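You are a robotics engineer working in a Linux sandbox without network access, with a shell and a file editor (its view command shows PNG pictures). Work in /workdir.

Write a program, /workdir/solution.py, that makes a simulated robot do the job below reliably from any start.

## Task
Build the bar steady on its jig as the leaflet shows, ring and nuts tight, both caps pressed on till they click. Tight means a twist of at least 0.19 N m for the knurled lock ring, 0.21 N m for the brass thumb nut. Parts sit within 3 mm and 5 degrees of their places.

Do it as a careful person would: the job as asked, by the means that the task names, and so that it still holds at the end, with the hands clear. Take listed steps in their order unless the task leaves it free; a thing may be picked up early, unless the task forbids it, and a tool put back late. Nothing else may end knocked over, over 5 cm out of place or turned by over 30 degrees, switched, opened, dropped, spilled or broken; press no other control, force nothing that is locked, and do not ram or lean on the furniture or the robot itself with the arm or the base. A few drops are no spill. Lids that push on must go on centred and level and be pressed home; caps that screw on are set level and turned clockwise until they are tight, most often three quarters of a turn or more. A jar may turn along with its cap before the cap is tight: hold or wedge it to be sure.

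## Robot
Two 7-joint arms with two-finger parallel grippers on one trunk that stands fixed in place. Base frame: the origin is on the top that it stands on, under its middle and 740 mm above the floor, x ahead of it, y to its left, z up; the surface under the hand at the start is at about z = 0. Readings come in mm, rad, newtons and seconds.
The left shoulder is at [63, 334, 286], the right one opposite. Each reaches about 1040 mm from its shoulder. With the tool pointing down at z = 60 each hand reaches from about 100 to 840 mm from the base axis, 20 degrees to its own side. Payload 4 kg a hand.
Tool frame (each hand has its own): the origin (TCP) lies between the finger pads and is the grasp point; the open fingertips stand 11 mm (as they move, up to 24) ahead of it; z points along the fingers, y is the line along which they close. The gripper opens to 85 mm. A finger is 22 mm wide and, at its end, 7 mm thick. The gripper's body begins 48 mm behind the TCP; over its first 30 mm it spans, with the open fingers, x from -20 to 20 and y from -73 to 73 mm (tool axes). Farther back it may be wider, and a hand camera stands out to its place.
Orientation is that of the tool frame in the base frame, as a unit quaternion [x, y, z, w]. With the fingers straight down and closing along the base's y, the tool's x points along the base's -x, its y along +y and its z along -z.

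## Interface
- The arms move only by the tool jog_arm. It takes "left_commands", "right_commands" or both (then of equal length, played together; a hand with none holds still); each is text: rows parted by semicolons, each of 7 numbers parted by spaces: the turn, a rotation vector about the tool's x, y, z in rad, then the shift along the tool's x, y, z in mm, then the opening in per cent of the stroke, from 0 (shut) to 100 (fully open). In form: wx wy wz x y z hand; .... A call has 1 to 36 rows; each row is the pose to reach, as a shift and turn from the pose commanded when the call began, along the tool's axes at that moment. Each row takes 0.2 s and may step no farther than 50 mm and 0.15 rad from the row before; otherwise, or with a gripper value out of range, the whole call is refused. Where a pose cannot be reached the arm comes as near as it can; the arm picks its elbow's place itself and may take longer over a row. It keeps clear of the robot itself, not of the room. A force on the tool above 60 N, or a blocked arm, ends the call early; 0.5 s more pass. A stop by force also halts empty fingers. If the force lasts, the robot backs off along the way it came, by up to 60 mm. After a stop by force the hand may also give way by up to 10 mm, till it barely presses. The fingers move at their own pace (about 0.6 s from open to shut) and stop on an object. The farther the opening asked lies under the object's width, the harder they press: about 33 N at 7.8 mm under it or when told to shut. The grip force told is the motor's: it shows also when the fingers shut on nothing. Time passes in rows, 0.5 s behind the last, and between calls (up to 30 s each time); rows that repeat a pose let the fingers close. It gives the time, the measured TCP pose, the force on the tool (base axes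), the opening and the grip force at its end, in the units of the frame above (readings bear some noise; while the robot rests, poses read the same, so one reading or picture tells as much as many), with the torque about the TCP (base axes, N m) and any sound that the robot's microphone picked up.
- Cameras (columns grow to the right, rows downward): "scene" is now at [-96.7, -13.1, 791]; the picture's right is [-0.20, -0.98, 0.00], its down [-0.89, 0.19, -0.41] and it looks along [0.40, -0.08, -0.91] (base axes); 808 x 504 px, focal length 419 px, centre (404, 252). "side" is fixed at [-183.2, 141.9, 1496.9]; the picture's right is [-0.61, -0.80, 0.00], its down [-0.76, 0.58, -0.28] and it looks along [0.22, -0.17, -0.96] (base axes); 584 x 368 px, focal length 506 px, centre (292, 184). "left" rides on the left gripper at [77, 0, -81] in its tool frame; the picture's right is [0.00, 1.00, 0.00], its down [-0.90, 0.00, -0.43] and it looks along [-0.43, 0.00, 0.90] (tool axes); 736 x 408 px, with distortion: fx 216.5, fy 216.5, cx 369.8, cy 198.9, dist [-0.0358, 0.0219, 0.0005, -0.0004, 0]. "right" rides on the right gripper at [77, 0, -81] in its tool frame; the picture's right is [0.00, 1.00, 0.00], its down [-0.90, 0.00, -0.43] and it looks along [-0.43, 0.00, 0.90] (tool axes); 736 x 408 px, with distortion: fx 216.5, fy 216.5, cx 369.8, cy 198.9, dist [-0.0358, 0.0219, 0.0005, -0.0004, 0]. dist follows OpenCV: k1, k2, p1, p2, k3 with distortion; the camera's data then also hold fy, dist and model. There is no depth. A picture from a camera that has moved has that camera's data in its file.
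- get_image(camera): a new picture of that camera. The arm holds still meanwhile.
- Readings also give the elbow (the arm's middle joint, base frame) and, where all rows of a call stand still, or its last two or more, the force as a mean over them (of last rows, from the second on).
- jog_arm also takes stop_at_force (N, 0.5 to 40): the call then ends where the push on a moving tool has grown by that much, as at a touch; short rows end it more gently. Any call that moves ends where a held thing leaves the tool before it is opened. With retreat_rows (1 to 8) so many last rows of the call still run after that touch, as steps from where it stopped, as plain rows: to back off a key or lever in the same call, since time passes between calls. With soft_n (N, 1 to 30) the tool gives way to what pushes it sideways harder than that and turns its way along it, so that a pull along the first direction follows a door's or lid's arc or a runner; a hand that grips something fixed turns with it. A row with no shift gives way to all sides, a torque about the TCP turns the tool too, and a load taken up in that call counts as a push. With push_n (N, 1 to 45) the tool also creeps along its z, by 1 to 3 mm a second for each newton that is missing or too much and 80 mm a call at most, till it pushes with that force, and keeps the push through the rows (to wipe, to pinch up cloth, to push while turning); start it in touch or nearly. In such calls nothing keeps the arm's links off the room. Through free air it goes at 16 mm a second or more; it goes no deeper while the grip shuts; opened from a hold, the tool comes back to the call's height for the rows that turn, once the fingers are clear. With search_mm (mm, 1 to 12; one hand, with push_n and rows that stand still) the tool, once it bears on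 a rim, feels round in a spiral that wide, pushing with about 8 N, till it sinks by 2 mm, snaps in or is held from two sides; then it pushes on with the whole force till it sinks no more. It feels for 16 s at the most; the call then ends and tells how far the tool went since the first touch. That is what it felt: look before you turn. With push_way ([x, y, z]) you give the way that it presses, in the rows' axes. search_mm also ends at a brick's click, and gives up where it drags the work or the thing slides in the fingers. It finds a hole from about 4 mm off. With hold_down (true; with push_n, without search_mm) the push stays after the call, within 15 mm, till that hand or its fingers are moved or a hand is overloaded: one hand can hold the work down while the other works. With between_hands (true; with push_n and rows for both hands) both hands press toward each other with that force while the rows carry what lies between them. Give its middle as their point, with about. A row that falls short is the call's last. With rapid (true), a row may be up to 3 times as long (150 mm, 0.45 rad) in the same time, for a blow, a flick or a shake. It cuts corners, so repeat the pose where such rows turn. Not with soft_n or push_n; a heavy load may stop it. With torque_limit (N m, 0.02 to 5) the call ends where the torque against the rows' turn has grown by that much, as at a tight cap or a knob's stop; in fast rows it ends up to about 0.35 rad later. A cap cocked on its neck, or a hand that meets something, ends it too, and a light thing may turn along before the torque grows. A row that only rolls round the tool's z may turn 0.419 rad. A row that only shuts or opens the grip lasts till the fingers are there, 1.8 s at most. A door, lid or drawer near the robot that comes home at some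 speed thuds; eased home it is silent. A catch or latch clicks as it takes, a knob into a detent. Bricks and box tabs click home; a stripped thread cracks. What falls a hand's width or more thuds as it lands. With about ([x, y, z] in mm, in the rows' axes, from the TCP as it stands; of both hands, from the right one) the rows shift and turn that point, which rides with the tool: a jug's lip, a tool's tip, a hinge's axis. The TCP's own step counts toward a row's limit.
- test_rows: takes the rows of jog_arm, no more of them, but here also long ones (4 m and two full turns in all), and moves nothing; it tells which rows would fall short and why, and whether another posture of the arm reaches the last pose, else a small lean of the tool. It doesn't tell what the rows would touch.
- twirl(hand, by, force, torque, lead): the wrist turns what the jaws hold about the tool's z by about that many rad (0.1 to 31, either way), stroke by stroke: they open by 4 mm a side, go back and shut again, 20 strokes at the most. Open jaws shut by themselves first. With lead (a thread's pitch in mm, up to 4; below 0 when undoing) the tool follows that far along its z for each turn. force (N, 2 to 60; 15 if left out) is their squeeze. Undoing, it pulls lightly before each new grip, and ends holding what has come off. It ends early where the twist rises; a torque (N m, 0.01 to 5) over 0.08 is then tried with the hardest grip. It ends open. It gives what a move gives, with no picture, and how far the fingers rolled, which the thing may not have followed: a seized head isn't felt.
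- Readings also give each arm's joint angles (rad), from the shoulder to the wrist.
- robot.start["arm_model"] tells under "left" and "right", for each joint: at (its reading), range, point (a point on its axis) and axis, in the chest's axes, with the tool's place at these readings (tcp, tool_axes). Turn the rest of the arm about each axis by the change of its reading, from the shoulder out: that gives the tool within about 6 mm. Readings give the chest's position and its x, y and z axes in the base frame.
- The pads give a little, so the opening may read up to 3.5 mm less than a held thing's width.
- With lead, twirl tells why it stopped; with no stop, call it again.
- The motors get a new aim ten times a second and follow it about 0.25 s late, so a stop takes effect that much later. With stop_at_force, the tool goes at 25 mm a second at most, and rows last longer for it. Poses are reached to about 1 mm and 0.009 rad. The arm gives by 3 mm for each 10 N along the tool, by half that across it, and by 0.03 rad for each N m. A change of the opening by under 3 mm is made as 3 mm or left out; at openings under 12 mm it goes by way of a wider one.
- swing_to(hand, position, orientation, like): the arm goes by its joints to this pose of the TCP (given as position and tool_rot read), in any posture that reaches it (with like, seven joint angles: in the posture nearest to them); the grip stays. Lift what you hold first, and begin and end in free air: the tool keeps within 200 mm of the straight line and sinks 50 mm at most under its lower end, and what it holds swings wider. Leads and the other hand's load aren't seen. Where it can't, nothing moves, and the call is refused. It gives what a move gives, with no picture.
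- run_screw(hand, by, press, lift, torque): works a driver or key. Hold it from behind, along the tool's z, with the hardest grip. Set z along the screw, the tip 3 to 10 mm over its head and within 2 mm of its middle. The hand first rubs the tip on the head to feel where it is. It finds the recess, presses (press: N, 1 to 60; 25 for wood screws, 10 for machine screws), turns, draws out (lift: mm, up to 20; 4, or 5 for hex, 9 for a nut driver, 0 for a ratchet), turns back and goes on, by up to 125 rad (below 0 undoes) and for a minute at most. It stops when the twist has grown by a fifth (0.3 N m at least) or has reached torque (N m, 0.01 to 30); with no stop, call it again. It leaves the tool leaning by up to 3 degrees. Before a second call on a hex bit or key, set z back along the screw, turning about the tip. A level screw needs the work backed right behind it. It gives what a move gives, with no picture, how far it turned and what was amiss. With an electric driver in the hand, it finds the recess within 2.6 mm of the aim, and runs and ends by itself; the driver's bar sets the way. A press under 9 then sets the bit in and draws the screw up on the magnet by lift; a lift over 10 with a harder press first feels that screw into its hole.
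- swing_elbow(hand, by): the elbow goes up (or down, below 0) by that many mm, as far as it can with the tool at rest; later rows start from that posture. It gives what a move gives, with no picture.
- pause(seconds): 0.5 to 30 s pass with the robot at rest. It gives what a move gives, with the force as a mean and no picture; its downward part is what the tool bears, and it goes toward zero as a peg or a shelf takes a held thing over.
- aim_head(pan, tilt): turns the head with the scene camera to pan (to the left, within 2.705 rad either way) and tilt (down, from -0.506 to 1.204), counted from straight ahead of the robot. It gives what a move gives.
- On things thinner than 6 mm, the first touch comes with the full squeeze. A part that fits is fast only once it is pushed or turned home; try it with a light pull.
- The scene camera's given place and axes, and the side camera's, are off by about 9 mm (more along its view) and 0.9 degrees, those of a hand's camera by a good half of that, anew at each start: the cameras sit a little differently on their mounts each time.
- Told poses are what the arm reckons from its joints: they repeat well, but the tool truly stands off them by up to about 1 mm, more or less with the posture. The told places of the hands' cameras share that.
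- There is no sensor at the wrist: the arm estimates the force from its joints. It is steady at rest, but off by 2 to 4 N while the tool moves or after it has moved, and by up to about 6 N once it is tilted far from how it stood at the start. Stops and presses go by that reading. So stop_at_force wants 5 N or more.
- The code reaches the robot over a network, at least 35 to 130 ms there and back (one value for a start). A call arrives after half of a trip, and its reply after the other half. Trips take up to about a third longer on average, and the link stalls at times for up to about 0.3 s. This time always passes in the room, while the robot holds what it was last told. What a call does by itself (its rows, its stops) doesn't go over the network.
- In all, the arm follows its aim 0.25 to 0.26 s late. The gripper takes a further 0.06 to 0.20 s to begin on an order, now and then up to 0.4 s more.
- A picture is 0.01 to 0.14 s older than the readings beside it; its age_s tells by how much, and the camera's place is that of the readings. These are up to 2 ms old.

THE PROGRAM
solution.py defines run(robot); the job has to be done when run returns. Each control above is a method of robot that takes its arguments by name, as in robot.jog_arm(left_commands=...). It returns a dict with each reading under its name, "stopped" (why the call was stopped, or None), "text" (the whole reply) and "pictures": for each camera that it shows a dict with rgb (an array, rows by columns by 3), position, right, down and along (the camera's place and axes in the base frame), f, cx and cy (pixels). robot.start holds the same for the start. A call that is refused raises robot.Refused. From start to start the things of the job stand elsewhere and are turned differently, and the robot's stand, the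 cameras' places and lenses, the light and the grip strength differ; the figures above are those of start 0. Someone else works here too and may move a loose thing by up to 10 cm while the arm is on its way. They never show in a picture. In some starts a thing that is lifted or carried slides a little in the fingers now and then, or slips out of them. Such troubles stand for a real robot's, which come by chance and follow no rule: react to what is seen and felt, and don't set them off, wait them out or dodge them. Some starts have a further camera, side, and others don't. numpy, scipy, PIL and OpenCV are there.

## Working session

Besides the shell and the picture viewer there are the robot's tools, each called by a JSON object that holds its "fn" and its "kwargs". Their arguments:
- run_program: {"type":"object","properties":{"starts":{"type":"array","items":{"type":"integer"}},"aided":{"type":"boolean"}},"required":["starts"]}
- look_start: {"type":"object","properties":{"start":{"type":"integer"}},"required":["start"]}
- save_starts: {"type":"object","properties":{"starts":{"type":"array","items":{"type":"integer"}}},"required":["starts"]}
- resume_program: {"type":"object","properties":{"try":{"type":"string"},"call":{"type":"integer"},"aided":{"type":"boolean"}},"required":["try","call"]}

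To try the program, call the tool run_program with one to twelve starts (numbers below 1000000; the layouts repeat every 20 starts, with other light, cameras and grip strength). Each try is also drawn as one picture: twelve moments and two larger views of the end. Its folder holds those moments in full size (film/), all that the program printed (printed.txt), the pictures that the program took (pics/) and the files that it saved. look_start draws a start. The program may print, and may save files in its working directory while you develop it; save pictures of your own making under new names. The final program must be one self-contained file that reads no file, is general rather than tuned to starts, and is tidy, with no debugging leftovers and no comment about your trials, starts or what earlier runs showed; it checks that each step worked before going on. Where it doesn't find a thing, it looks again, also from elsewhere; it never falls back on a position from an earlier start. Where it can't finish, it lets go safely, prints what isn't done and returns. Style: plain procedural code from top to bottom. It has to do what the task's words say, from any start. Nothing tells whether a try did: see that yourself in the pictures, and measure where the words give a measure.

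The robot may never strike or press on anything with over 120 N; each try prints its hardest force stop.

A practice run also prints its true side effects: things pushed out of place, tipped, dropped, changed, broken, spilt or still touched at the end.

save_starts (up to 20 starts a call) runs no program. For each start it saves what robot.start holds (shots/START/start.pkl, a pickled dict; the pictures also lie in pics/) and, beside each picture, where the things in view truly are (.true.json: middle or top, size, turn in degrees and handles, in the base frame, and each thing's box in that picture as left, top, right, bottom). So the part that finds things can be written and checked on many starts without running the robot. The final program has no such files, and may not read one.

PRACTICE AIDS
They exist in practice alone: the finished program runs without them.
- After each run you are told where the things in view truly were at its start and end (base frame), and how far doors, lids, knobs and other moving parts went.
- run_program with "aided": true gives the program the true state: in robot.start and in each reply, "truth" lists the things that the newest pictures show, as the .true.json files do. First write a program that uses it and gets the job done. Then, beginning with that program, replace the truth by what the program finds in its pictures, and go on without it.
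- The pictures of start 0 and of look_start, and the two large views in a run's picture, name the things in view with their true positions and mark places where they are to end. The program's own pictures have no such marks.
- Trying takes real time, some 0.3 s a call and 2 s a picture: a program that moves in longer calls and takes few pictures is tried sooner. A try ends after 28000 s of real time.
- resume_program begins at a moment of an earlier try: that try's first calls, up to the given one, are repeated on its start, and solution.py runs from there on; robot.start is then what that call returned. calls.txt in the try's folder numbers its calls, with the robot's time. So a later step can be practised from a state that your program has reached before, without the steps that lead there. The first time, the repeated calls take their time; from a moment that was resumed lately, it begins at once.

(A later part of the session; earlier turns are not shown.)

```bash
cd /workdir; cat src/p3_parts.py
```

```text
# ---------------------------------------------------------------- the parts
# A part's frame has its origin under its middle. The housing's x leads away from the grease lug.

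def drum(radius, high):
    """Balls that fill a round part."""
    size = min(radius, high / 2, 12) + 1
    count = int(7 * (radius + 1 - size) / size) + 1
    places = np.vstack([ring_points(radius + 1 - size, z, count) for z in np.unique([size - 1, high + 1 - size])])
    return with_radius(places, size)


def slab(radius, foot, top, start=0.0, end=0.0, heading=0.0):
    """The lower and the upper rim of a drum, or of a bar whose round ends lie at x = start and x = end."""
    rim = ring_points(radius, 0, 20) @ about_z(9).T
    rim[:, 0] += np.where(rim[:, 0] > 0, end, start)
    return (rim + [[foot * UP], [top * UP]]) @ about_z(heading).T


def halo(radius, high):
    """Points just round the picture of a round part whose x leads toward the camera."""
    points = ring_points(radius, 0, 16)
    return points + high * UP * (points[:, :1] < 0)


def rims(foot, high, *radii):
    """The edges of a round part: the circles on its top, and the foot of its outer wall."""
    return [arc(radius, high, high) for radius in radii] + [arc(radii[0], np.nan, foot)]


def kind_of_part(width, high, hold, colour, finish, body, stencil, outline, share,
                 holes=(), balls=None, period=0, boss=0, either_way=False):
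    """`hold` is the fingertips' height on the part and `share` how much of its outline shows as edges. `period` is
    the turn after which it looks the same (0: any), `boss` the height of its narrower lower end."""
    return SimpleNamespace(
        width=width, high=high, hold=hold, colour=colour, finish=finish, body=np.array(body),
        holes=np.reshape(holes, (-1, 2, 20, 3)), stencil=stencil, outline=np.vstack(outline), share=share,
        balls=drum(width / 2, high) if balls is None else balls, period=period, boss=boss, either_way=either_way,
        size=np.linalg.norm(np.array(body) - high / 2 * UP, axis=-1).max())


# How much a pixel counts with and without the part's colour, on its wall, its face and the wall of its hole.
PLAIN = [(1, -0.7), (1, -1), (1, -0.3)]
SHINY = [(0.6, -0.2), (1, -0.8), (0.3, 0)]
SHINY_ANYHOW = [(1, -0.5), (1, -0.5), (0.3, 0)]
SEALED = [(0, 0), (1, -1), (0, 0)]

HOLES = grid([-40.6, -13.5, 13.5, 40.6], [0], [8])
ARM_EDGES = np.vstack([side((34, -13.3), (68, -13.3), 9.5, 9.5, 8), side((68, 13.3), (34, 13.3), 9.5, 9.5, 8),
                       arc(13.3, 9.5, 9.5, 70, 0, -90, 90)])
KINDS = {
    "sleeve": kind_of_part(
        width=25, high=70, hold=45, colour="bronze", finish=SHINY,
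        body=[slab(16, 0, 4), slab(12.5, 4, 70)], holes=[slab(10, 0, 70)], balls=chain((0, 0, 10), (0, 0, 60), 15, 5),
        stencil=[("bronze", grid([11], [-5, 5], [5, 20, 35, 50])), ("dark", ring_points(5, 70, 6)),
                 ("glint", ring_points(11.2, 70)), ("not bench", ring_points(14, 3)),
                 ("bench", np.delete(halo(21, 0), range(5, 12), 0)),
                 ("bench", np.vstack([halo(17.5, 70)[5:12], grid([0], [-17.5, 17.5], [35, 52, 70])]))],
        outline=[arc(12.3, 69.4, 69.4), arc(9.9, 69.4, 69.4), arc(15.9, np.nan, 1.5)], share=0.75),
    "housing": kind_of_part(
        width=58.5, high=50, hold=28, colour="paint", finish=PLAIN, period=360,
        body=[*[slab(13, 0, 10, 0, 70, turn) for turn in ARM_HEADINGS], slab(7.5, 0, 10, -50), slab(29.3, 0, 50)],
        balls=np.vstack([drum(29.3, 50), [-48, 0, 5, 13], with_radius([NIPPLE, *three_times(STUD)] + 20 * UP, 5),
                         *[chain(arm / 2, arm, 14, 4) for arm in three_times(STUD + 2 * UP)]]),
        stencil=[("paint", ring_points(26.5, 50)), ("blue", ring_points(26.5, 30)),
                 ("not bench", three_times(grid([45, 60, 75], [-7, 7], [10]))),
                 ("bench", three_times(grid([58, 72], [-24, 24], [5]))),
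                 ("not bench", np.array([[-42, 0, 10], [-50, 0, 16]])),
                 ("bench", three_times(grid([-45, -55], [0], [10]))[2:]), ("glint", grid([-50], [0], [14, 20]))],
        outline=[arc(29.1, 49.4, 49.4), arc(23.6, 49.4, 49.4), *[turned(ARM_EDGES, turn) for turn in ARM_HEADINGS]],
        share=0.75),
    "bearing": kind_of_part(
        width=47, high=12, hold=5, colour="red", finish=SEALED, either_way=True,
        body=[slab(20.8, 0, 12)], holes=[slab(15.2, 0, 12)],
        stencil=[("red", ring_points(18, 12)), ("not red", ring_points(7, 12, 6)), ("bench", halo(29, 12))],
        outline=rims(0, 11.2, 23.3, 20.7, 15.2, 12.5), share=0.85),
    "spacer": kind_of_part(
        width=47, high=12, hold=5, colour="black", finish=PLAIN, either_way=True,
        body=[slab(23.2, 0, 12)], holes=[slab(18.2, 0, 12)],
        stencil=[("black", ring_points(20.8, 12)), ("bench", grid([0, 6], [-6, 6], [12])), ("bench", halo(28.5, 12))],
        outline=[arc(22.8, 11.8, 0), arc(18.2, 0, 11.8), arc(22.8, np.nan, 11.8), arc(18.2, 11.8, np.nan)], share=0.78),
    "lock ring": kind_of_part(
        width=56, high=18, hold=6.5, colour="steel", finish=SHINY, boss=6,
        body=[slab(23, 0, 6), slab(28, 6, 18)], holes=[slab(13, 0, 18)],
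        stencil=[("steel", ring_points(24, 18)), ("steel", ring_points(17, 18)), ("bench", halo(33, 18))],
        outline=rims(6, 18, 27.9, 13.4), share=0.85),
    "link": kind_of_part(
        width=25, high=8, hold=0.5, colour="paint", finish=PLAIN, period=180, either_way=True,
        body=[slab(12.5, 0, 8, -40.8, 40.8)], holes=[slab(4.35, 0, 8, x, x) for x in HOLES[:, 0]],
        balls=grid(np.linspace(-47, 47, 11), [-6.5, 6.5], [1.5], [6.5]),
        stencil=[("paint", grid([-27, 0, 27], [0], [8])), ("paint", grid([-45, -20, 20, 45], [-8.5, 8.5], [8])),
                 ("dot", HOLES), ("not blue", grid([-40, -20, 0, 20, 40], [-20, 20], [4])),
                 ("not blue", grid([-62, 62], [-5, 5], [4]))],
        outline=[side((-40, -12.8), (40, -12.8), 7.6, 7.6, 14), side((40, 12.8), (-40, 12.8), 7.6, 7.6, 14),
                 arc(12.6, 7.6, 7.6, 40.8, 0, -90, 90), arc(12.6, 7.6, 7.6, -40.8, 0, 90, 270),
                 *[arc(4.3, 7.6, 7.6, x) for x in HOLES[:, 0]]], share=0.9),
    "nut": kind_of_part(
        width=28, high=16, hold=3, colour="bronze", finish=SHINY, boss=5,
        body=[slab(8.5, 0, 5), slab(14, 5, 16)], holes=[slab(4.2, 0, 16)],
        stencil=[("brass", ring_points(9.5, 16)), ("dot", ring_points(1, 16, 4)), ("bench", halo(19, 16))],
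        outline=rims(5, 15.9, 13.8, 4.1), share=0.8),
    "red cap": kind_of_part(
        width=14, high=15, hold=5, colour="red", finish=PLAIN, body=[slab(7, 0, 15)], holes=[slab(3.7, 0, 10)],
        stencil=[("red", ring_points(3.5, 15, 6)), ("red", ring_points(3.5, 7, 6)), ("bench", halo(12, 15))],
        outline=rims(0, 14, 6.8), share=0.8),
    "yellow cap": kind_of_part(
        width=27, high=20, hold=10, colour="bronze", finish=PLAIN, boss=8, body=[slab(9.8, 0, 8), slab(13.4, 8, 20)],
        stencil=[("yellow", ring_points(9.5, 20)), ("not dot", ring_points(1, 20, 4)), ("bench", halo(18.5, 20))],
        outline=rims(8, 18.9, 13.3), share=0.78),
}


def thing_at(kind, pose, lean=0.0, doubt=0.0):
    """A part in the room. Its top has tipped toward its heading by `lean`; a stray one does not stand on the bench."""
    return SimpleNamespace(kind=kind, pose=np.array(pose, float), lean=lean, doubt=doubt, width=KINDS[kind].width,
                           on_edge=False, stray=False, examined=False)


def axes_of(thing):
    return about_z(thing.pose[3]) @ about([0, np.radians(thing.lean), 0]) @ about([thing.on_edge * np.pi / 2, 0, 0])


def points_of(thing, points):
    return points @ axes_of(thing).T + thing.pose[:3]


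def balls_of(thing):
    balls = KINDS[thing.kind].balls
    return np.column_stack([points_of(thing, balls[:, :3]), balls[:, 3]])


def waist_of(thing):
    """The middle of the part's widest piece."""
    return points_of(thing, (KINDS[thing.kind].boss + KINDS[thing.kind].high) / 2 * UP)


def foot_of(thing):
    return points_of(thing, KINDS[thing.kind].body)[..., 2].min()


def apart(place, second):
    """The level distance between two places or poses."""
    return np.linalg.norm(place[..., :2] - second[..., :2], axis=-1)


def clouds_of(thing):
    """Clouds of points that outline a part."""
    part = KINDS[thing.kind]
    if thing.kind == "link":
        return [points_of(thing, grid([-55, 55], [-14, 14], [0, 9]))]
    clouds = [np.vstack([ring_points(part.width / 2 + 3, z) for z in (0, part.high + 1)])]
    if thing.kind == "housing":
        clouds += [grid([20, 85], [-15, 15], [0, 14]) @ about_z(heading).T for heading in ARM_HEADINGS]
    return [points_of(thing, cloud) for cloud in clouds]


def all_clouds(things):
    return [cloud for thing in things for cloud in clouds_of(thing)]


def things_balls(*but):
    """The balls of all that is known to stand on the bench and on the jig."""
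    things = [balls_of(thing) for thing in job.loose + job.built if not any(thing is spared for spared in but)]
    return np.vstack([job.rest, balls_at(job.jig, JIG_BALLS), *things])


def overlap(thing, second):
    return gap_between(balls_of(thing), balls_of(second)) < 0


def forget(thing):
    job.loose = [old for old in job.loose if old is not thing]


# ---------------------------------------------------------------- fitting parts to pictures

PATCH = 110


def evidence_in(view, kind):
    """For each pixel, how far it speaks for and against a part being there. Glare and what may hide it say little."""
    colour = view.layers[KINDS[kind].colour]
    against = (1 - colour) * (1 - 0.7 * view.layers["white"]) * (1 - 0.6 * (view.built | ~view.clear))
    known = view.free & {"black": view.clear, "steel": view.open}.get(KINDS[kind].colour, True)
    return np.dstack([colour, against]).astype(np.float32) * known[..., None]


def patch_of(view, kind, middle, radius):
    """The evidence for a part in a square of the picture round a place, and the edges between its rows and columns."""
    centre = project(view, middle)
    scale = PATCH / 2 / np.abs(project(view, as_clouds(np.array([[*middle, radius]]))[0]) - centre).max()
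    warp = np.column_stack([scale * np.eye(2), PATCH / 2 - scale * centre])
    evidence, shades, free = (cv2.warpAffine(np.float32(layer), warp, (PATCH, PATCH))
                              for layer in (evidence_in(view, kind), np.log(view.rgb + 15), view.free))
    shades = cv2.GaussianBlur(shades, (0, 0), 1.0)
    slopes = [np.abs(np.diff(shades, axis=axis, append=0)).max(2) * max(scale, 1) for axis in (0, 1)]
    edges = np.ravel([np.where(free > 0.9, ramp(slope, 0.03, 0.14), 0.3) for slope in slopes]).astype(np.float32)
    return SimpleNamespace(view=view, scale=scale, offset=warp[:, 2], evidence=evidence.reshape(-1, 2), edges=edges)


def silhouettes(patch, kind, origins, axes):
    """Drawings of a part in some attitudes: 1 on its wall, 2 on its face, 3 on the wall of a hole."""
    part = KINDS[kind]
    points = np.einsum("nij,prkj->nprki", axes, np.concatenate([part.body, part.holes])) + origins[:, None, None, None]
    pixels = np.clip(16 * (project(patch.view, points) * patch.scale + patch.offset), -2e4, 2e4).astype(np.int32)
    from_above = ((patch.view.place - origins) * axes[:, :, 2]).sum(1) > part.high / 2
    blind = part.holes[:, 1, 0, 2] < part.high
    drawings = np.zeros((len(origins), PATCH, PATCH), np.uint8)
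    for drawing, slabs, near in zip(drawings, pixels, from_above.astype(int)):
        for piece in slabs[:len(part.body)][::2 * near - 1]:
            cv2.fillConvexPoly(drawing, cv2.convexHull(piece.reshape(-1, 2)), 1, shift=4)
            cv2.fillConvexPoly(drawing, piece[near], 2, shift=4)
        for hole, is_blind in zip(slabs[len(part.body):], blind):
            if not (is_blind and near):
                cv2.fillConvexPoly(drawing, hole[near], 3, shift=4)
            area, through = cv2.intersectConvexConvex(*np.float32(hole))
            if area > 0 and not is_blind:
                cv2.fillConvexPoly(drawing, np.int32(through), 0, shift=4)
    return drawings


def cover(patches, drawings, finish):
    """How well each of some drawings, made for every patch, accounts for the part's colour there: 1 at best,
    and 0.4 where the colours tell nothing."""
    score = sum((drawn == label).reshape(len(drawn), -1).astype(np.float32) @ (patch.evidence @ np.float32(weights))
                for patch, drawn in zip(patches, drawings) for label, weights in enumerate(finish, 1))
    return (score + 120 * len(patches)) / sum(patch.evidence[:, 0].sum() + 300 for patch in patches)


def on_edges(patches, drawings):
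    """How far the lines of each of some drawings, made for every patch, lie on edges: 1 at best."""
    lines = [np.stack([drawn != np.roll(drawn, -1, axis) for axis in (1, 2)], 1) for drawn in drawings]
    lines = [line.reshape(len(line), -1).astype(np.float32) for line in lines]
    return sum(line @ patch.edges for patch, line in zip(patches, lines)) / (1 + sum(line.sum(1) for line in lines))


def climb(score, spread, rounds=8):
    """The values within about `spread` of zero that score best, and their score: each round varies the best so far."""
    spread = np.array(spread, float)
    values = job.chance.uniform(-1, 1, (80, len(spread))) * spread * (np.arange(80) > 0)[:, None]
    scores = score(values)
    for k in range(1, rounds + 1):
        best = np.argsort(-scores)[:8]
        scatter = job.chance.normal(0, 0.5, (40, len(spread))) * spread * 0.02 ** (k / rounds)
        varied = np.repeat(values[best], 5, 0) + scatter
        values, scores = np.vstack([values[best], varied]), np.concatenate([scores[best], score(varied)])
    return values[np.argsort(-scores)[:4]].mean(0), scores.max()


def fit_part(view, kind, pose, reach=7):
    """An upright part fitted near a pose, by its silhouette and then by its edges, and the share of those that show."""
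    part = KINDS[kind]
    patch = patch_of(view, kind, pose[:3] + part.high / 2 * UP, part.size + reach + 2)

    def score(tries):
        drawings = silhouettes(patch, kind, pose[:3] + tries * [1, 1, 0], about_z(pose[3] + tries[:, 2]))
        return cover([patch], [drawings], part.finish)

    (x, y, turn), _ = climb(score, (reach, reach, 8 * bool(part.period)))
    fits = [fit_pose(view, part.outline, start, (2, 2, 1e-3, 0.3 if part.period else 1e-3), (2, 1.5, 1.5))
            for start in (pose + [x, y, 0, turn], pose)]
    return fits[bool(fits[1][1] > fits[0][1] + 0.15)]


def on_level(view, kind, pose, level):
    """The pose on another level in which a part's top shows at the same place in the picture."""
    sight = pose[:3] + KINDS[kind].high * UP - view.place
    return pose + [*sight * (level - pose[2]) / sight[2], 0]


def find_parts(view, spots):
    """The upright parts that a picture shows on some spots of the bench, the likeliest first."""
    found, kept = [], []
    toward = np.degrees(np.arctan2(*(view.place - spots)[:, 1::-1].T))
    for kind, part in KINDS.items():
        levels = (LINK_REST_TOP, 0.0) if kind == "link" else (0.0,)
        poses = np.column_stack([spots + np.mean(levels) * UP, toward])
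        if part.period:
            sample = [("paint", np.array([8 * UP]))] if kind == "link" else part.stencil[:1]
            poses = poses[likeness(view, sample, poses) > 0.5]
            poses = (poses[:, None] + grid([0], [0], [0], np.arange(0, part.period, 7.5))).reshape(-1, 4)
        scores = likeness(view, part.stencil, poses)
        for _ in range(7):
            if not len(scores) or scores.max() < 0.65:
                break
            pose, score = best_pose(view, part.stencil, poses[[scores.argmax()]], 3, 7.5 * bool(part.period))
            if score > 0.84:
                fits = [fit_part(view, kind, on_level(view, kind, pose, level)) for level in levels]
                fitted, share = max(fits, key=lambda fit: fit[1])
                found.append(thing_at(kind, fitted, doubt=4 * (1 - score) + 2 * max(part.share - share, 0)))
            scores[apart(poses, pose) < 30] = 0
    for thing in sorted(found, key=lambda thing: thing.doubt):
        in_sight = outside_of(view, all_clouds(kept + job.built))[pixels_of(view, waist_of(thing))]
        if thing.doubt < 0.7 and in_sight and not any(overlap(thing, better) for better in kept):
            kept.append(thing)
    return kept


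def level_at(places):
    """The height of the bench or the jig's plate under some places."""
    x, y, _ = np.moveaxis(into_frame(job.jig, places), -1, 0)
    return PLATE_TOP * ((x > PLATE_X[0]) & (x < PLATE_X[1]) & (np.abs(y) < PLATE_Y[1]))


def like_the_ring(views, middles):
    """How far the edges round some places are those of the lock ring, which has the colour of the plate."""
    stencil = [("edge", ring_points(13.4, 9, 16)), ("smooth", ring_points(18.3, 9, 16)),
               ("edge", ring_points(27.9, 7, 24))]
    return np.mean([likeness(view, stencil, with_radius(middles, 0)) for view in views], 0)


def carve(views, kind, near):
    """The place near another where the most room shows in a part's colour from all views."""
    steps, size = np.arange(-60, 61, 4), KINDS[kind].size
    cells = grid(near[0] + steps, near[1] + steps, np.arange(2, 111, 4))
    if kind == "lock ring" and level_at(near):
        return cells[like_the_ring(views, cells).argmax()]
    coloured = np.ones(len(cells))
    for view in views:
        pro, con = evidence_in(view, kind)[pixels_of(view, cells)].T
        coloured *= pro + 0.3 * (1 - pro - con)
    coloured *= ramp(apart(cells, near), 150, 0) * ramp(cells[:, 2], 300, 0)
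    amount = ndimage.gaussian_filter(coloured.reshape(len(steps), len(steps), -1), size / 5, mode="constant")
    core = (np.linalg.norm(cells - cells[amount.argmax()], axis=1) < size + 6) * (coloured ** 2 + 1e-9)
    return core @ cells / core.sum()


def fit_anyhow(views, kind, near, toward=None):
    """A part in the attitude that suits some views best, and how well. Its top may be known to lean `toward` a side."""
    part, middle, reach = KINDS[kind], carve(views, kind, near), 15 if kind == "link" else 7
    patches = [patch_of(view, kind, middle, part.size + 1.7 * reach) for view in views]
    finish = SHINY_ANYHOW if part.finish is SHINY else part.finish

    def score(middles, axes):
        origins = middles - part.high / 2 * axes[:, :, 2]
        above = origins[:, 2] + (axes[:, 2] @ part.body.reshape(-1, 3).T).min(1) - level_at(middles)
        drawings = [silhouettes(patch, kind, origins, axes) for patch in patches]
        merit = (cover(patches, drawings, finish) + on_edges(patches, drawings)) / 2
        merit -= 0.01 * np.maximum(-above, 0) + 0.002 * np.clip(above, 0, 8)
        merit -= 0.01 * np.maximum(above - np.interp(apart(middles, job.jig), [35, 60], [75, 38]), 0)
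        return merit if toward is None else merit + 0.05 * np.minimum(axes[:, :, 2] @ toward, 0)

    def refined(middle, axes, shift, turn, rounds=12):
        values, merit = climb(lambda tries: score(middle + tries[:, :3], about(tries[:, 3:]) @ axes),
                              [shift] * 3 + [turn] * 3, rounds)
        return merit, middle + values[:3], about(values[3:]) @ axes

    if part.period:
        headings, rolls = grid(np.arange(0, part.period, 15), [0, 60, -60] if kind == "link" else [0]).T
        starts = about_z(headings) @ about(np.multiply.outer(np.radians(rolls), [1, 0, 0]))
    else:
        headings, leans = np.vstack([grid([0], [0, 180]), grid(np.arange(0, 360, 30), [45, 90, 135])]).T
        starts = about_z(headings) @ about(np.multiply.outer(np.radians(leans), [0, 1, 0]))
    rough = sorted((refined(middle, axes, reach, 0.25, 4) for axes in starts), key=lambda fit: -fit[0])
    _, middle, axes = max((refined(*fit[1:], 0.6 * reach, 0.3) for fit in rough[:6]), key=lambda fit: fit[0])
    twins = [about_z(turn) for turn in ARM_HEADINGS] if kind == "housing" else [np.eye(3), np.diag([1, -1, -1])]
    merit, middle, axes = max((refined(middle, axes @ twin, 4, 0.2) for twin in twins), key=lambda fit: fit[0])
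    return as_thing(kind, middle, axes), merit


def as_thing(kind, middle, axes):
    """A part from its middle and its axes; one that is nearly upright or upside down is taken to be so."""
    part = KINDS[kind]
    if part.either_way and axes[2, 2] < 0:
        axes = axes * [1, -1, -1]
    if part.period:
        way = axes[:, 0] * (-1 if kind == "link" and axes[2, 0] > 0 else 1)
        lean = np.degrees(np.arcsin(-way[2])) * (kind == "link")
    else:
        way, lean = axes[:, 2], np.degrees(np.arccos(np.clip(axes[2, 2], -1, 1)))
    lean = 0.0 if lean < (4 if kind == "link" else 12) else 180.0 if lean > 160 else lean
    thing = thing_at(kind, [*middle, np.degrees(np.arctan2(way[1], way[0]))], lean)
    if kind == "link" and abs(axes[2, 1]) > axes[2, 2]:
        thing.on_edge, thing.width = True, part.high
    thing.pose[:3] -= part.high / 2 * axes_of(thing)[:, 2]
    above = foot_of(thing) - level_at(middle)
    thing.pose[2] -= above * (above < 3)
    thing.stray, thing.examined = bool(lean or thing.pose[2] > 0.5), True
    return thing


# ---------------------------------------------------------------- holds

def holds_on(hand, thing, things, headings=None, tilts=(0,), shifts=(0,), play=PLAY):
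    """The ways in which a hand can come to a part and hold it across its axis, the easiest first.

    `shifts` move the fingers off the part's middle. Tilted fingers are set a little aside, so that they reach far down
    the part while their lower corner stays clear.
    """
    waist = waist_of(thing)
    if headings is None:
        headings = thing.pose[3] + np.arange(0, 360, 180 if thing.kind == "link" or 0 < thing.lean < 180 else 15)
    headings, tilts, shifts = grid(headings, tilts, shifts).T
    axes, slant = pointing_down(headings, tilts), np.sin(np.radians(tilts))[:, None]
    aside = shifts[:, None] * about_z(headings)[:, :, 0]
    floor = foot_of(thing) + {"lock ring": 5, "link": -5 * (thing.pose[2] > PLATE_TOP + 1)}.get(thing.kind, 0)
    if thing.stray and len(job.built) > 1 and apart(waist, job.jig) < 15:
        floor = max(floor, HOUSING_TOP - 1)
    height = np.maximum(waist[2] - 7 if thing.lean or thing.on_edge else thing.pose[2] + KINDS[thing.kind].hold,
                        floor + 1.5 + (11 - 7 * np.abs(slant)) * np.abs(slant))
    if thing.kind == "link":
        height += (aside @ axes_of(thing)[:, :1]) * axes_of(thing)[2, 0]
    tips = waist * [1, 1, 0] + aside + height * UP + 7 * slant * axes[:, :, 0]
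    places = tips - fingertip(thing.width) * axes[:, :, 2]
    joints, ok = inverse(hand, np.vstack([places, places - BACK * axes[:, :, 2]]), np.vstack([axes, axes]))
    near, far = np.split(joints, 2)
    ok = np.all(np.split(ok, 2), 0) & (np.abs(near - far).max(1) < 1.0)
    holds = []
    for k in np.flatnonzero(ok):
        path = near[k] + np.linspace(0, 1, 8)[:, None] ** 2 * (far[k] - near[k])
        gap = clearance(hand, path, hand_balls(thing.width + play), things).min()
        alike = [old for old in job.failed if np.linalg.norm(places[k] - old.place) < 30
                 and np.abs(np.diag(axes[k].T @ old.axes)).min() > 0.88]
        tried = sum(0.4 + 0.6 * (hand == old.hand and axes[k, :, 0] @ old.axes[:, 0] > 0) for old in alike)
        cost = (abs(tilts[k]) / 10 + (tilts[k] < 0) + 4 * ramp(gap, 20, 0) + 2 * ramp(abs(near[k, 5]), 0.25, 0.05)
                + 0.2 * abs(near[k, 6] - joints_now(hand)[6]) + 2 * ramp(abs(near[k, 6]), 2.4, 3)
                + 3 * ramp(abs(near[k, 0]), 1.6, 2.4) + abs(shifts[k]) / 15 + 8 * tried)
        if gap > 0:
            holds.append(SimpleNamespace(hand=hand, place=places[k], axes=axes[k], heading=headings[k], tilt=tilts[k],
                                         shift=shifts[k], grasp=(hand, tilts[k], shifts[k]), play=play, joints=near[k],
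                                         cost=cost))
    return sorted(holds, key=lambda hold: hold.cost)


def righting(hold, thing):
    """How a change of the tool's tilt can bring a held part nearest to upright in a way in which it rests.

    Returns the tilt at which to set it down, the lean that it then has, and its heading from the tool's.
    """
    turn = wrapped(thing.pose[3] - hold.heading) if thing.lean < 180 else 180.0 * (hold.tilt >= 0)
    for lean in (0, 90, 180):
        tilt = hold.tilt + (thing.lean - lean) * (1 if abs(turn) < 90 else -1)
        if TILT_RANGE[0] - 17 <= tilt <= TILT_RANGE[1] + 17:
            return np.clip(tilt, *TILT_RANGE), lean, turn
```

```bash
cd /workdir; cat src/p5_look.py
```

```text
# ---------------------------------------------------------------- looking

BENCH = np.stack(np.meshgrid(np.arange(*BENCH_X, 4), np.arange(*BENCH_Y, 4), 0, indexing="ij"), -1)[:, :, 0]


def roomy(hand, places, axes, margin):
    """Which of some tool poses the hand can take with room to spare."""
    joints, ok = inverse(hand, places, axes)
    return ok & (clearance(hand, joints, hand_balls(STROKE), things_balls()) > margin)


def parking_place(hand):
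    """A pose on an arm's own side, as far from the jig and the other arm as the room allows."""
    bearings, radii = np.meshgrid(np.arange(-165, 166, 15), [250, 360])
    places, axes = round_base(hand, bearings.ravel(), radii.reshape(-1, 1), 400), pointing_down(bearings.ravel())
    sectors = ndimage.label(roomy(hand, places, axes, 30).reshape(radii.shape))[0].ravel()
    if not sectors.any():
        raise Trouble(f"there is no room to put the {hand} arm away")
    bearing = np.degrees(joints_now(hand)[0]) * job.arms[hand].axes[0, 2]
    near = sectors[np.where(sectors > 0, np.abs(bearings.ravel() - bearing), np.inf).argmin()]
    away = sum(np.linalg.norm(places - place, axis=1) for place in (job.jig[:3], job.arms[other(hand)].points[0]))
    best = np.where(sectors == near, away, 0).argmax()
    return places[best], axes[best]


def park(hand):
    if not job.parked[hand]:
        job.parking[hand] = job.parking.get(hand) or parking_place(hand)
        swing(hand, *job.parking[hand])
        job.parked[hand], job.idle[hand] = True, arm_now(hand)


def go(hand, place, axes):
    """Brings a hand to a pose, with the other arm out of its way."""
    park(other(hand))
    job.parked[hand] = False
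    swing(hand, place, axes)


def own_hand(hand):
    """Clouds of points that outline the fingers and the palm of a hand."""
    half, tip = width_now(hand) / 2, fingertip(width_now(hand))
    finger = np.vstack([grid([-12, 12], [half - 1, half + 9], [tip + 1, tip - 38]),
                        grid([-14, 14], [half + 18], [tip - 38])])
    knuckle = np.vstack([grid([-15, 15], [half - 1, half + 18], [tip - 34]),
                         grid([-20, 20], [0, 0.46 * half + 52], [-52])])
    clouds = [finger, knuckle, finger * [1, -1, 1], knuckle * [1, -1, 1], grid([-22, 22], [-45, 45], [-42, -52])]
    return [cloud @ axes_now(hand).T + place_now(hand) for cloud in clouds]


def picture(camera):
    view = view_of(job.robot.get_image(camera=camera)["pictures"][camera], job.fix[camera])
    add_plain_layers(view)
    return without(view, own_hand(camera)) if camera in HANDS else view


def bench_spots():
    return from_frame(job.jig, BENCH.reshape(-1, 3))


def leaflet_cloud():
    layers = [grid(np.linspace(z * np.tan(LEAFLET_LEAN), LEAFLET_DEEP, 6), np.linspace(-1, 1, 9) * LEAFLET_HALF, [z])
              for z in np.linspace(0, LEAFLET_HIGH, 6)]
    return from_frame(on_pose(job.jig, job.leaflet), np.vstack(layers))


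def in_colour(view):
    """Adds to a view its colour layers, where the robot and the leaflet leave it clear, where the bench lies open,
    and which spots of the bench it shows."""
    bodies = np.vstack([MAST[:-5]] + [arm_now(hand)[:23] for hand in HANDS]) - [0, 0, 0, 6]
    view.clear = outside_of(view, [leaflet_cloud(), *as_clouds(bodies)])
    plate = ~outside_of(view, [from_frame(job.jig, grid(PLATE_X, PLATE_Y, [0, PLATE_TOP]))]) & view.free
    view.built = ~outside_of(view, all_clouds(job.built))
    view.open = view.clear & ~plate & ~view.built
    view.range = min(2.7 * view.f, max(1.6 * view.place[2], 260))
    pixel = pixels_of(view, bench_spots() + 8 * UP)
    view.shown = view.open[pixel] & (np.linalg.norm(bench_spots() - view.place, axis=1) < view.range)
    green = view.shown & (view.layers["green"][pixel] > 0.5)
    add_colour_layers(view, np.median(view.rgb[pixel][green] if green.sum() > 50 else view.rgb.reshape(-1, 3), 0))
    return view


def look(camera):
    """Takes a picture, and brings what is known of the bench and its loose parts up to date with it."""
    view = in_colour(picture(camera))
    shown, pixel = view.shown.reshape(BENCH.shape[:2]), pixels_of(view, bench_spots() + 8 * UP)
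    near = view.open[pixel] & (np.linalg.norm(bench_spots() - view.place, axis=1) < 1.3 * view.range)
    near, taken = near.reshape(shown.shape), (near & (view.layers["not bench"][pixel] > 0.45)).reshape(shown.shape)
    spots = bench_spots()[(ndimage.maximum_filter(near, 7) & ndimage.maximum_filter(taken, 11)).ravel()]
    view.found = find_parts(view, spots[level_at(spots) == 0])

    def is_outdated(thing):
        in_view = (view.open[pixels_of(view, as_clouds(balls_of(thing)).reshape(-1, 3))].all()
                   and np.linalg.norm(thing.pose[:3] - view.place) < 0.9 * view.range)
        return in_view or any(overlap(thing, new) or (new.kind == thing.kind and apart(new.pose, thing.pose) < 35)
                              for new in view.found)

    job.loose = view.found + [thing for thing in job.loose if not is_outdated(thing)]
    job.bare[shown], job.unseen[ndimage.minimum_filter(shown, 9)] = ~taken[shown], False
    return view


def outlooks(hand, target, count, tilts, distances, margin):
    """Tool poses, as unlike each other as can be, from which a hand's camera sees a place."""
    headings, tilts, distances = grid(np.arange(0, 360, 30), tilts, distances).T
    axes = pointing_down(headings, tilts)
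    places = target - 25 * axes[:, :, 0] - distances[:, None] * axes[:, :, 2]
    rolls = inverse(hand, places, axes)[0][:, 6]
    ok = np.flatnonzero(roomy(hand, places, axes, margin) & (np.abs(rolls) < 2.6))
    traits = np.column_stack([axes[:, :2, 1], tilts / 50, distances / 130])
    chosen = list(ok[:1])
    while len(chosen) < min(count, len(ok)):
        chosen.append(ok[np.linalg.norm(traits[ok, None] - traits[chosen], axis=2).min(1).argmax()])
    return [(hand, places[k], axes[k]) for k in sorted(chosen, key=lambda k: rolls[k])]


def outlooks_on(target, count):
    """Close outlooks on a place from several sides, for the hand that gets the widest round of them."""
    def merit(poses):
        sides = np.array([axes[:, 1] for _, _, axes in poses])
        return sides.var(0).sum() + 0.15 * (not job.parked[poses[0][0]]) if poses else -1

    for tilts, distances in (([-25, -5], [75]), ([-25, -5, 20, 40], [75, 140])):
        poses = max((outlooks(hand, target, count, tilts, distances, 20) for hand in HANDS), key=merit)
        if len(poses) == count:
            break
    return poses


def unexplained(view, kind):
    """A view without the known things that might be taken for a part."""
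    alike = [thing for thing in job.built if KINDS[thing.kind].colour == KINDS[kind].colour and thing.kind != "bearing"]
    marks = as_clouds(balls_at(job.jig, JIG_MARKS.get(KINDS[kind].colour, np.zeros((0, 4)))))
    return without(view, [*all_clouds(job.loose + alike), *marks, leaflet_cloud()])


def suspects_in(view, kind, near):
    """The places, the nearest first, where a picture shows about as much of a part's colour as the part has."""
    spots, size = bench_spots(), KINDS[kind].size
    spots[:, 2] = level_at(spots) + 8
    coloured = evidence_in(unexplained(view, kind), kind)[pixels_of(view, spots)][:, 0] > 0.5
    coloured &= np.linalg.norm(spots - view.place, axis=1) < 1.3 * view.range
    blobs = ndimage.label(ndimage.maximum_filter(coloured.reshape(BENCH.shape[:2]), 3))[0].ravel() * coloured
    areas = 16 * np.bincount(blobs) / size ** 2
    places = [spots[blobs == k].mean(0) for k in np.flatnonzero((areas > 0.25) & (areas < 8)) if k]
    if kind == "lock ring":
        spots = spots[spots[:, 2] > PLATE_TOP]
        alike = like_the_ring([view], spots)
        places += [spots[alike.argmax()]] * bool(alike.max() > 0.72)
    return sorted(places, key=lambda place: apart(place, near))


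def examine(kind, place, toward=None):
    """Looks at a place from several sides. Returns the part that lies there, however it lies, or None."""
    views = []
    for hand, tool_place, axes in outlooks_on(place, 3):
        with suppress(Trouble):
            go(hand, tool_place, axes)
            views.append(unexplained(in_colour(picture(hand)), kind))
    thing, merit = fit_anyhow(views, kind, place, toward) if views else (None, 0)
    trace("examine", kind, near=place, pose=thing.pose if thing else 0, lean=thing.lean if thing else 0, merit=merit)
    return thing if merit > 0.38 else None


def next_part(camera, kind, known, near):
    """Looks for one more part of a kind than those at the places `known`; one that was dropped may lie anyhow."""
    view = look(camera)
    for thing in sorted(view.found, key=lambda thing: apart(thing.pose, near)):
        if thing.kind == kind and all(apart(thing.pose, place) > 20 for place in known):
            return thing
    for place in suspects_in(view, kind, near)[:3] if kind in job.dropped else []:
        if all(apart(place, old) > 25 for old in job.examined):
            job.examined.append(place)
            thing = examine(kind, place)
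            if thing:
                job.loose.append(thing)
                return thing


def look_from_above(kind, known, near):
    """Looks the bench over with the scene camera, both arms being out of the way."""
    found = []
    for pan in (-1.0, 1.0, 0.0):
        for hand in HANDS:
            park(hand)
        noted(job.robot.aim_head(pan=pan, tilt=1.15))
        found.append(next_part("scene", kind, known, near))
        if found[-1] and kind in job.dropped:
            break
    return next(filter(None, found), None)


def look_round(kind, place):
    """Looks for a part that was lost at a place: first from close by, then from above."""
    known, job.examined = [thing.pose for thing in job.loose if thing.kind == kind], []
    for hand, tool_place, axes in outlooks_on(place * [1, 1, 0] + 70 * UP, 2):
        with suppress(Trouble):
            go(hand, tool_place, axes)
            thing = next_part(hand, kind, known, place)
            if thing:
                return thing
    return look_from_above(kind, known, place)


def look_for(kind):
    """Looks from above, and then with the hands wherever the bench has not been seen, till a part of a kind shows."""
    job.unseen, job.examined = np.ones(BENCH.shape[:2], bool), []
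    look_from_above(kind, [], job.jig)
    bearings, radii, turns = grid(np.arange(-160, 161, 20), [210, 330, 450, 570], [0, 180]).T
    axes, poses, spots = pointing_down(bearings + turns), [], bench_spots()
    for hand in HANDS:
        places = round_base(hand, bearings, radii[:, None], 230)
        poses += [(hand, places[k], axes[k]) for k in np.flatnonzero(roomy(hand, places, axes, 30))]
    in_sight = np.all([np.abs((spots - place) @ turn[:, :2] - [30, 0]) < [130, 230] for _, place, turn in poses], 2)
    likely = ramp(apart(spots, job.jig), 700, 300) * (room_gap(with_radius(spots + 40 * UP, 0)) > 10)
    for _ in range(18):
        if any(thing.kind == kind for thing in job.loose):
            return
        best = (in_sight @ (likely * (job.unseen.ravel() + 0.03))).argmax()
        likely[in_sight[best]] *= 0.4
        with suppress(Trouble):
            go(*poses[best])
            next_part(poses[best][0], kind, [], poses[best][1])
    job.dropped.add(kind)
    raise Trouble(f"no {kind} is to be seen", 5)


def find_workplace():
    """Finds the jig and the leaflet with the scene camera."""
    for pan in (None, 0.0, 0.5, -0.5, 1.0, -1.0):
        if pan is not None:
            noted(job.robot.aim_head(pan=pan, tilt=1.1))
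        view = picture("scene")
        jig, score = find_jig(view)
        if score > 0.6:
            job.leaflet, job.jig = find_leaflet(view, jig)[0], jig * [1, 1, 0, 1]
            return
    raise Trouble("the jig is not to be seen")


def calibrate():
    """Measures on the jig how each camera sits on its mount, and where the jig stands."""
    fits = []
    for hand in HANDS:
        park(other(hand))
        views = []
        for _, place, axes in outlooks(hand, job.jig[:3], 5, [-20, 0, 20], [130, 210], 35):
            with suppress(Trouble):
                go(hand, place, axes)
                views.append(picture(hand))
        if views:
            job.fix[hand], pose, share = fit_camera(views, job.jig, 20)
            trace("camera", hand, fix=job.fix[hand], jig=pose, share=share)
            if share < 0.55:
                raise Trouble(f"the {hand} camera's pictures of the jig do not agree", 5)
            fits.append((len(views) * share, pose))
    if not fits:
        raise Trouble("neither hand's camera gets to see the jig")
    job.jig = max(fits, key=lambda fit: fit[0])[1]
    for hand in HANDS:
        park(hand)
    fix, _, share = fit_camera([picture("scene")], job.jig, 0.1)
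    trace("camera", "scene", fix=fix, share=share)
    if share > 0.5:
        job.fix["scene"] = fix
```

```bash
cd /workdir; cat src/p6_fetch.py
```

```text
# ---------------------------------------------------------------- fetching
# `job.held` is the part in the fingers, in the tool's frame. `job.low` is a hand that is down among the things,
# with the place that it came from. `job.astray` is the place where a part was last had before a mishap.

def note_hold(hold, thing):
    hand, balls = hold.hand, balls_of(thing)
    tilt, lean, turn = righting(hold, thing)
    balls[:, :3] = (balls[:, :3] - place_now(hand)) @ axes_now(hand)
    job.held = SimpleNamespace(kind=thing.kind, width=thing.width, on_edge=thing.on_edge, hand=hand, grasp=hold.grasp,
                               origin=(thing.pose[:3] - place_now(hand)) @ axes_now(hand), balls=balls,
                               axes=axes_now(hand).T @ axes_of(thing), tilt=tilt, lean=lean, turn=turn)
    job.held.origin[1] = 0
    forget(thing)


def held_pose():
    """The pose of the held part while it is upright."""
    hand = job.held.hand
    return np.array([*place_now(hand) + axes_now(hand) @ job.held.origin, heading_of(axes_now(hand)) + job.held.turn])


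def has_hold(hand, width):
    return -3.5 < width_now(hand) - width < 2


def be_sure_of_hold():
    if not has_hold(job.held.hand, job.held.width):
        raise Trouble(f"the {job.held.kind} slipped out of the fingers")


def let_go(hand, play):
    set_opening(hand, width_now(hand) + play)
    job.held = None


def draw_back(place=None):
    """Takes the hand that is low back to where it came from, or to a place on the way there."""
    hand, came_from = job.low
    for _ in range(3):
        if not move(hand, came_from if place is None else place, axes_now(hand))["stopped"] or job.held:
            break
    if job.held:
        be_sure_of_hold()
    job.low = None


def feel_to(hand, place, axes):
    """Moves the tool to a place, or until it bears on something; returns how far it stays from the place."""
    left = np.linalg.norm(place - place_now(hand))
    while True:
        stopped = move(hand, place, axes, step=5, stop_at_force=7)["stopped"]
        before, left = left, np.linalg.norm(place - place_now(hand))
        if not stopped or left < 1.5 or before - left < 1.5 or "left the tool" in stopped:
            return left


def shift_in_fingers(view, kind, pose, way, across, least, most):
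    """How far along a way from a pose a held part sits, and how well the edges bear that out."""
    outline, turn = KINDS[kind].outline, about_z(pose[3])
    start = sharpest(view, outline, turn, pose[:3] + np.arange(least, most, 0.5)[:, None] * way)
    (along, _), share = fit_outline(outline, lambda trial: [(view, turn, start + trial @ [way, across])],
                                    (0, 0), (2, 1), (2, 1.5))
    return (start - pose[:3]) @ way + along, share


def seen_again(hand, thing):
    """A part as a hand's camera shows it now: found near its place, or else fitted to the edges there."""
    view = look(hand)
    forget(thing)
    alike = [new for new in view.found if new.kind == thing.kind and apart(new.pose, thing.pose) < 40]
    if alike:
        return min(alike, key=lambda new: apart(new.pose, thing.pose))
    pose, share = fit_part(view, thing.kind, thing.pose)
    new = thing_at(thing.kind, pose, doubt=0.7)
    if share < 0.85 * KINDS[thing.kind].share or any(overlap(new, found) for found in view.found):
        if thing.kind in job.dropped:
            job.loose += filter(None, [examine(thing.kind, waist_of(thing))])
        raise Trouble(f"the {thing.kind} is not where it was seen")
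    job.loose.append(new)
    return new


def come_close(hold, thing):
    """Brings a hand before a part and looks at it from there. Returns the hold and the part as now seen."""
    for _ in range(3):
        go(hold.hand, hold.place - BACK * hold.axes[:, 2], hold.axes)
        if thing.stray:
            return hold, thing
        new, period = seen_again(hold.hand, thing), KINDS[thing.kind].period
        turn = wrapped(new.pose[3] - thing.pose[3], period) if period else 0
        holds = holds_on(hold.hand, new, things_balls(new), [hold.heading + turn], [hold.tilt], [hold.shift], hold.play)
        if not holds:
            raise Trouble(f"there is no room to take the {thing.kind} from this side")
        if np.linalg.norm(holds[0].place - hold.place) < 15 and abs(turn) < 10:
            return holds[0], new
        hold, thing = holds[0], new
    raise Trouble(f"the {thing.kind} does not stay where it is seen")


def is_upside_down(hold, thing):
    """Feels whether a part's narrow end is on top."""
    part = KINDS[thing.kind]
    if feel_to(hold.hand, hold.place + (part.high - part.boss + 0.5 - part.hold) * UP, hold.axes) > 1.5:
        return False
    set_opening(hold.hand, 0)
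    width = width_now(hold.hand)
    set_opening(hold.hand, part.width + hold.play)
    trace("top", thing.kind, width=width)
    return 0.4 * part.width < width < part.width - 4


def close_on(hold, thing, exact):
    """Feels down to a part and shuts the fingers on it. Returns the part as it sits there, or None if they miss it."""
    hand, kind = hold.hand, thing.kind
    leeway = 8 if thing.stray else 3
    if any(feel_to(hand, hold.place - short * hold.axes[:, 2], hold.axes) > leeway for short in (6, 0)):
        return None
    set_opening(hand, 0)
    if thing.stray or not has_hold(hand, thing.width):
        return thing if abs(width_now(hand) - thing.width) < 3.5 else None
    if (hold.tilt or hold.shift) and not exact:
        return thing
    ahead, across, _ = about_z(hold.heading).T
    pose = thing.pose + [*across * (across @ (place_now(hand) - thing.pose[:3])), 0]
    shift, _ = shift_in_fingers(picture(hand), kind, pose, ahead, across, -8, 8)
    trace("grip", kind, shift=shift)
    return thing_at(kind, pose + [*shift * ahead, 0]) if abs(shift) < 3.5 else None


def pick_up(hold, thing, exact):
    hand, kind, part = hold.hand, thing.kind, KINDS[thing.kind]
    job.failed.append(hold)
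    hold, thing = come_close(hold, thing)
    set_opening(hand, thing.width + hold.play)
    if not can_move(hand, hold.place, hold.axes):
        raise Trouble(f"the {hand} hand does not reach the {kind}")
    back = -hold.axes[:, 2]
    move(hand, hold.place + 75 * back, hold.axes)
    job.low = hand, hold.place + BACK * back
    may_be_flipped = kind in job.dropped and part.boss and not thing.lean
    if may_be_flipped and not (hold.tilt or hold.shift) and is_upside_down(hold, thing):
        thing.pose[2], thing.lean, thing.stray = thing.pose[2] + part.high, 180.0, True
        raise Trouble(f"the {kind} lies upside down")
    gripped = close_on(hold, thing, exact)
    if gripped is None:
        set_opening(hand, thing.width + hold.play)
        draw_back()
        if thing.stray:
            forget(thing)
            job.astray = waist_of(thing)
        else:
            look(hand)
        raise Trouble(f"the fingers did not close on the middle of the {kind}")
    job.failed.pop()
    forget(thing)
    note_hold(hold, gripped)
    if kind == "link" and thing.pose[2] == LINK_REST_TOP:
        job.rest = np.vstack([job.rest, balls_of(thing) - [0, 0, 8, 0]])
    draw_back(with_room(hand, hold.place + min(LIFT / back[2], BACK) * back, job.low[1], hold.axes))


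def ways_to_take(thing, shift=0):
    """The holds on a part; where it is hemmed in, also off its middle and with the fingers opened less."""
    things, off_middle = things_balls(thing), LINK_SHIFTS if thing.kind == "link" else (0, -6, 6)
    for shifts, play in ((np.unique([0, shift]), PLAY), (off_middle, PLAY / 2)):
        holds = [hold for hand in HANDS for hold in holds_on(hand, thing, things, None, TILTS, shifts, play)]
        if holds:
            break
    return holds


def way_out(thing):
    """A short free way along the bench to where a part can be taken, and a hold in which the shut fingers cover its
    middle or its leading edge."""
    things, top = things_balls(thing), points_of(thing, KINDS[thing.kind].body)[..., 2].max()
    fixed = np.vstack([things, MAST, *(job.idle[hand][:7] for hand in HANDS)])
    leads, tilts, headings = grid([0, 0.5 * thing.width], [0, 30, -30], np.arange(0, 360, 30)).T
    axes = pointing_down(headings, tilts)
    for far, heading in grid([25, 50, 80], np.arange(0, 360, 30)):
        ahead = about_z(heading)[:, 0]
        balls = balls_of(thing) + np.linspace(0, far, 8)[:, None, None] * [*ahead, 0]
        gaps = np.minimum(gap_between(balls, fixed), room_gap(balls).min(1))
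        if gaps.min() < min(gaps[0], 0) - 1.5:
            continue
        places = waist_of(thing) * [1, 1, 0] + leads[:, None] * ahead + top * UP - fingertip(0) * axes[:, :, 2]
        path = grid([0, far / 2, far], [0, 40, BACK]) @ [ahead, UP]
        for hand in HANDS:
            joints, ok = inverse(hand, (places[:, None] + path).reshape(-1, 3), np.repeat(axes, len(path), 0))
            ok &= clearance(hand, joints, hand_balls(0), things) > 0
            ok = ok.reshape(len(places), -1).all(1) & (np.ptp(joints.reshape(len(places), -1, 7), axis=1).max(1) < 1.2)
            if ok.any() and ways_to_take(thing_at(thing.kind, thing.pose + [*far * ahead, 0], thing.lean)):
                return far * ahead, SimpleNamespace(hand=hand, place=places[ok.argmax()], axes=axes[ok.argmax()])
    raise Trouble(f"neither hand can take the {thing.kind} where it lies", 3)


def drag_out(thing):
    """Draws a part out of a nook, with the shut fingers pressed on its top."""
    forget(thing)
    way, hold = way_out(thing)
    hand, height = hold.hand, KINDS[thing.kind].high
    go(hand, hold.place + BACK * UP, hold.axes)
    set_opening(hand, 0)
    job.low, job.astray = (hand, hold.place + way + BACK * UP), waist_of(thing) + way
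    feel_to(hand, hold.place - 0.7 * height * UP, hold.axes)
    jog(hand, rows_to(hand, place_now(hand) + way, hold.axes, 4, 0), push_n=5, push_way=(-UP @ hold.axes).tolist())
    draw_back()
    set_opening(hand, STROKE)
    raise Trouble(f"the {thing.kind} had to be drawn out of a nook", 2)


def free_spot(grasps):
    """Where on the bare bench the held part can be set down: the part as it will lie, and the hold there.

    One of some grasps (hand, tilt, shift) has to be possible on it there, or a hold that brings it nearer to upright.
    """
    held, part, things = job.held, KINDS[job.held.kind], things_balls()
    room = 4 * ndimage.distance_transform_edt(np.pad(ndimage.median_filter(job.bare, 3), 1))[1:-1, 1:-1]
    spots, rooms = from_frame(job.jig, BENCH[::6, ::6].reshape(-1, 3)), room[::6, ::6].ravel()
    reach = np.max([np.abs(apart(spots, job.arms[hand].points[0]) - 460) for hand in (held.hand, grasps[0][0])], 0)
    merit = (np.minimum(rooms - part.size, 70) - 0.4 * np.maximum(reach - 120, 0)
             - 0.03 * apart(spots, job.jig) - 0.05 * apart(spots, place_now(held.hand)))

    def has_room(thing):
        balls = balls_of(thing)
        cells = np.clip((into_frame(job.jig, balls[:, :3]) - BENCH[0, 0])[:, :2] / 4, 0, np.array(room.shape) - 1)
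        return (room[tuple(cells.astype(int).T)] > balls[:, 3] + 12).all() and gap_between(balls, things) > 15

    def is_handy(thing):
        if thing.lean:
            return any(righting(hold, thing)[1] < thing.lean for hold in ways_to_take(thing))
        return any(holds_on(hand, thing, things, None, [tilt], [shift]) for hand, tilt, shift in grasps)

    merit -= 30 * (apart(spots, place_now(held.hand)) < 60)
    spots = spots[[k for k in np.argsort(-merit) if rooms[k] > part.width / 2 + 20]]
    for _ in range(80):
        if not len(spots):
            break
        standing = thing_at(held.kind, [*spots[0], 0])
        for hold in holds_on(held.hand, standing, things, np.arange(0, 360, 30), [held.tilt]):
            thing = thing_at(held.kind, [*spots[0], hold.heading + held.turn], held.lean)
            thing.pose[:3] += spots[0] - [*waist_of(thing)[:2], foot_of(thing)]
            if has_room(thing) and is_handy(thing):
                return thing, hold
        spots = spots[apart(spots, spots[0]) > 30]
    raise Trouble(f"there is no free spot for the {held.kind}")


def set_down(grasps):
    """Sets the held part on a free spot of the bench, as upright as the wrist can turn it."""
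    held, hand, part = job.held, job.held.hand, KINDS[job.held.kind]
    thing, hold = free_spot(grasps)
    body, waist = ((points @ held.axes.T + held.origin) @ hold.axes.T
                   for points in (part.body, (part.boss + part.high) / 2 * UP))
    place, back = (waist_of(thing) - waist) * [1, 1, 0] - body[..., 2].min() * UP, -hold.axes[:, 2]
    go(hand, with_room(hand, place + min(LIFT / back[2], BACK) * back, place + BACK * back, hold.axes), hold.axes)
    job.low = hand, place + BACK * back
    move(hand, place + 25 * UP, hold.axes)
    be_sure_of_hold()
    feel_to(hand, place - 5 * UP, hold.axes)
    let_go(hand, PLAY * (1 + held.on_edge))
    if held.on_edge:
        for nudge in (12 * UP, (PLAY + 12) * hold.axes[:, 1]):
            move(hand, place_now(hand) + nudge, hold.axes, step=8)
    draw_back()
    if thing.lean:
        job.astray = waist_of(thing)
        thing = examine(thing.kind, waist_of(thing), axes_of(thing)[:, 2])
        if not thing:
            raise Trouble(f"the {held.kind} did not stay where it was laid")
    job.loose, job.astray = job.loose + [thing], None


def fetch(kind, seat, placings):
    """Ends with a part of a kind held in a way that suits one of the holds `placings` at its seat.

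    A part that can't be taken so where it lies is first carried to a free spot, and stood up by quarter turns.
    """
    period, grasps, best = KINDS[kind].period, list(dict.fromkeys(hold.grasp for hold in placings)), placings[0]

    def cost(hold, thing):
        if thing.stray:
            tilt, lean, _ = righting(hold, thing)
            return hold.cost + lean / 4 + abs(tilt) / 15, False
        suits = [placing.cost for placing in placings if placing.grasp == hold.grasp
                 and (period < 360 or abs(wrapped(placing.heading - seat[3] - hold.heading + thing.pose[3])) < 5)]
        detour = best.cost + 6 + abs(best.tilt) / 7 + abs(best.shift) / 15
        return hold.cost + 2 * thing.doubt + min(suits + [detour]), bool(suits)

    for _ in range(10):
        if not any(thing.kind == kind for thing in job.loose):
            look_for(kind)
        choice = [thing for thing in job.loose if thing.kind == kind]
        choice = [thing for thing in choice if thing.stray] or choice
        options = [(*cost(hold, thing), hold, thing) for thing in choice for hold in ways_to_take(thing, best.shift)]
        _, suits, hold, thing = min(options, key=lambda option: option[0], default=(0, False, None, choice[0]))
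        if not thing.examined and (hold is None or kind in job.dropped and not KINDS[kind].either_way):
            forget(thing)
            job.loose += filter(None, [examine(kind, waist_of(thing))])
        elif hold is None:
            drag_out(thing)
        else:
            pick_up(hold, thing, suits)
            if suits:
                return
            set_down(grasps)
    raise Trouble(f"no hand gets a hold on the {kind} that suits its place", 3)
```

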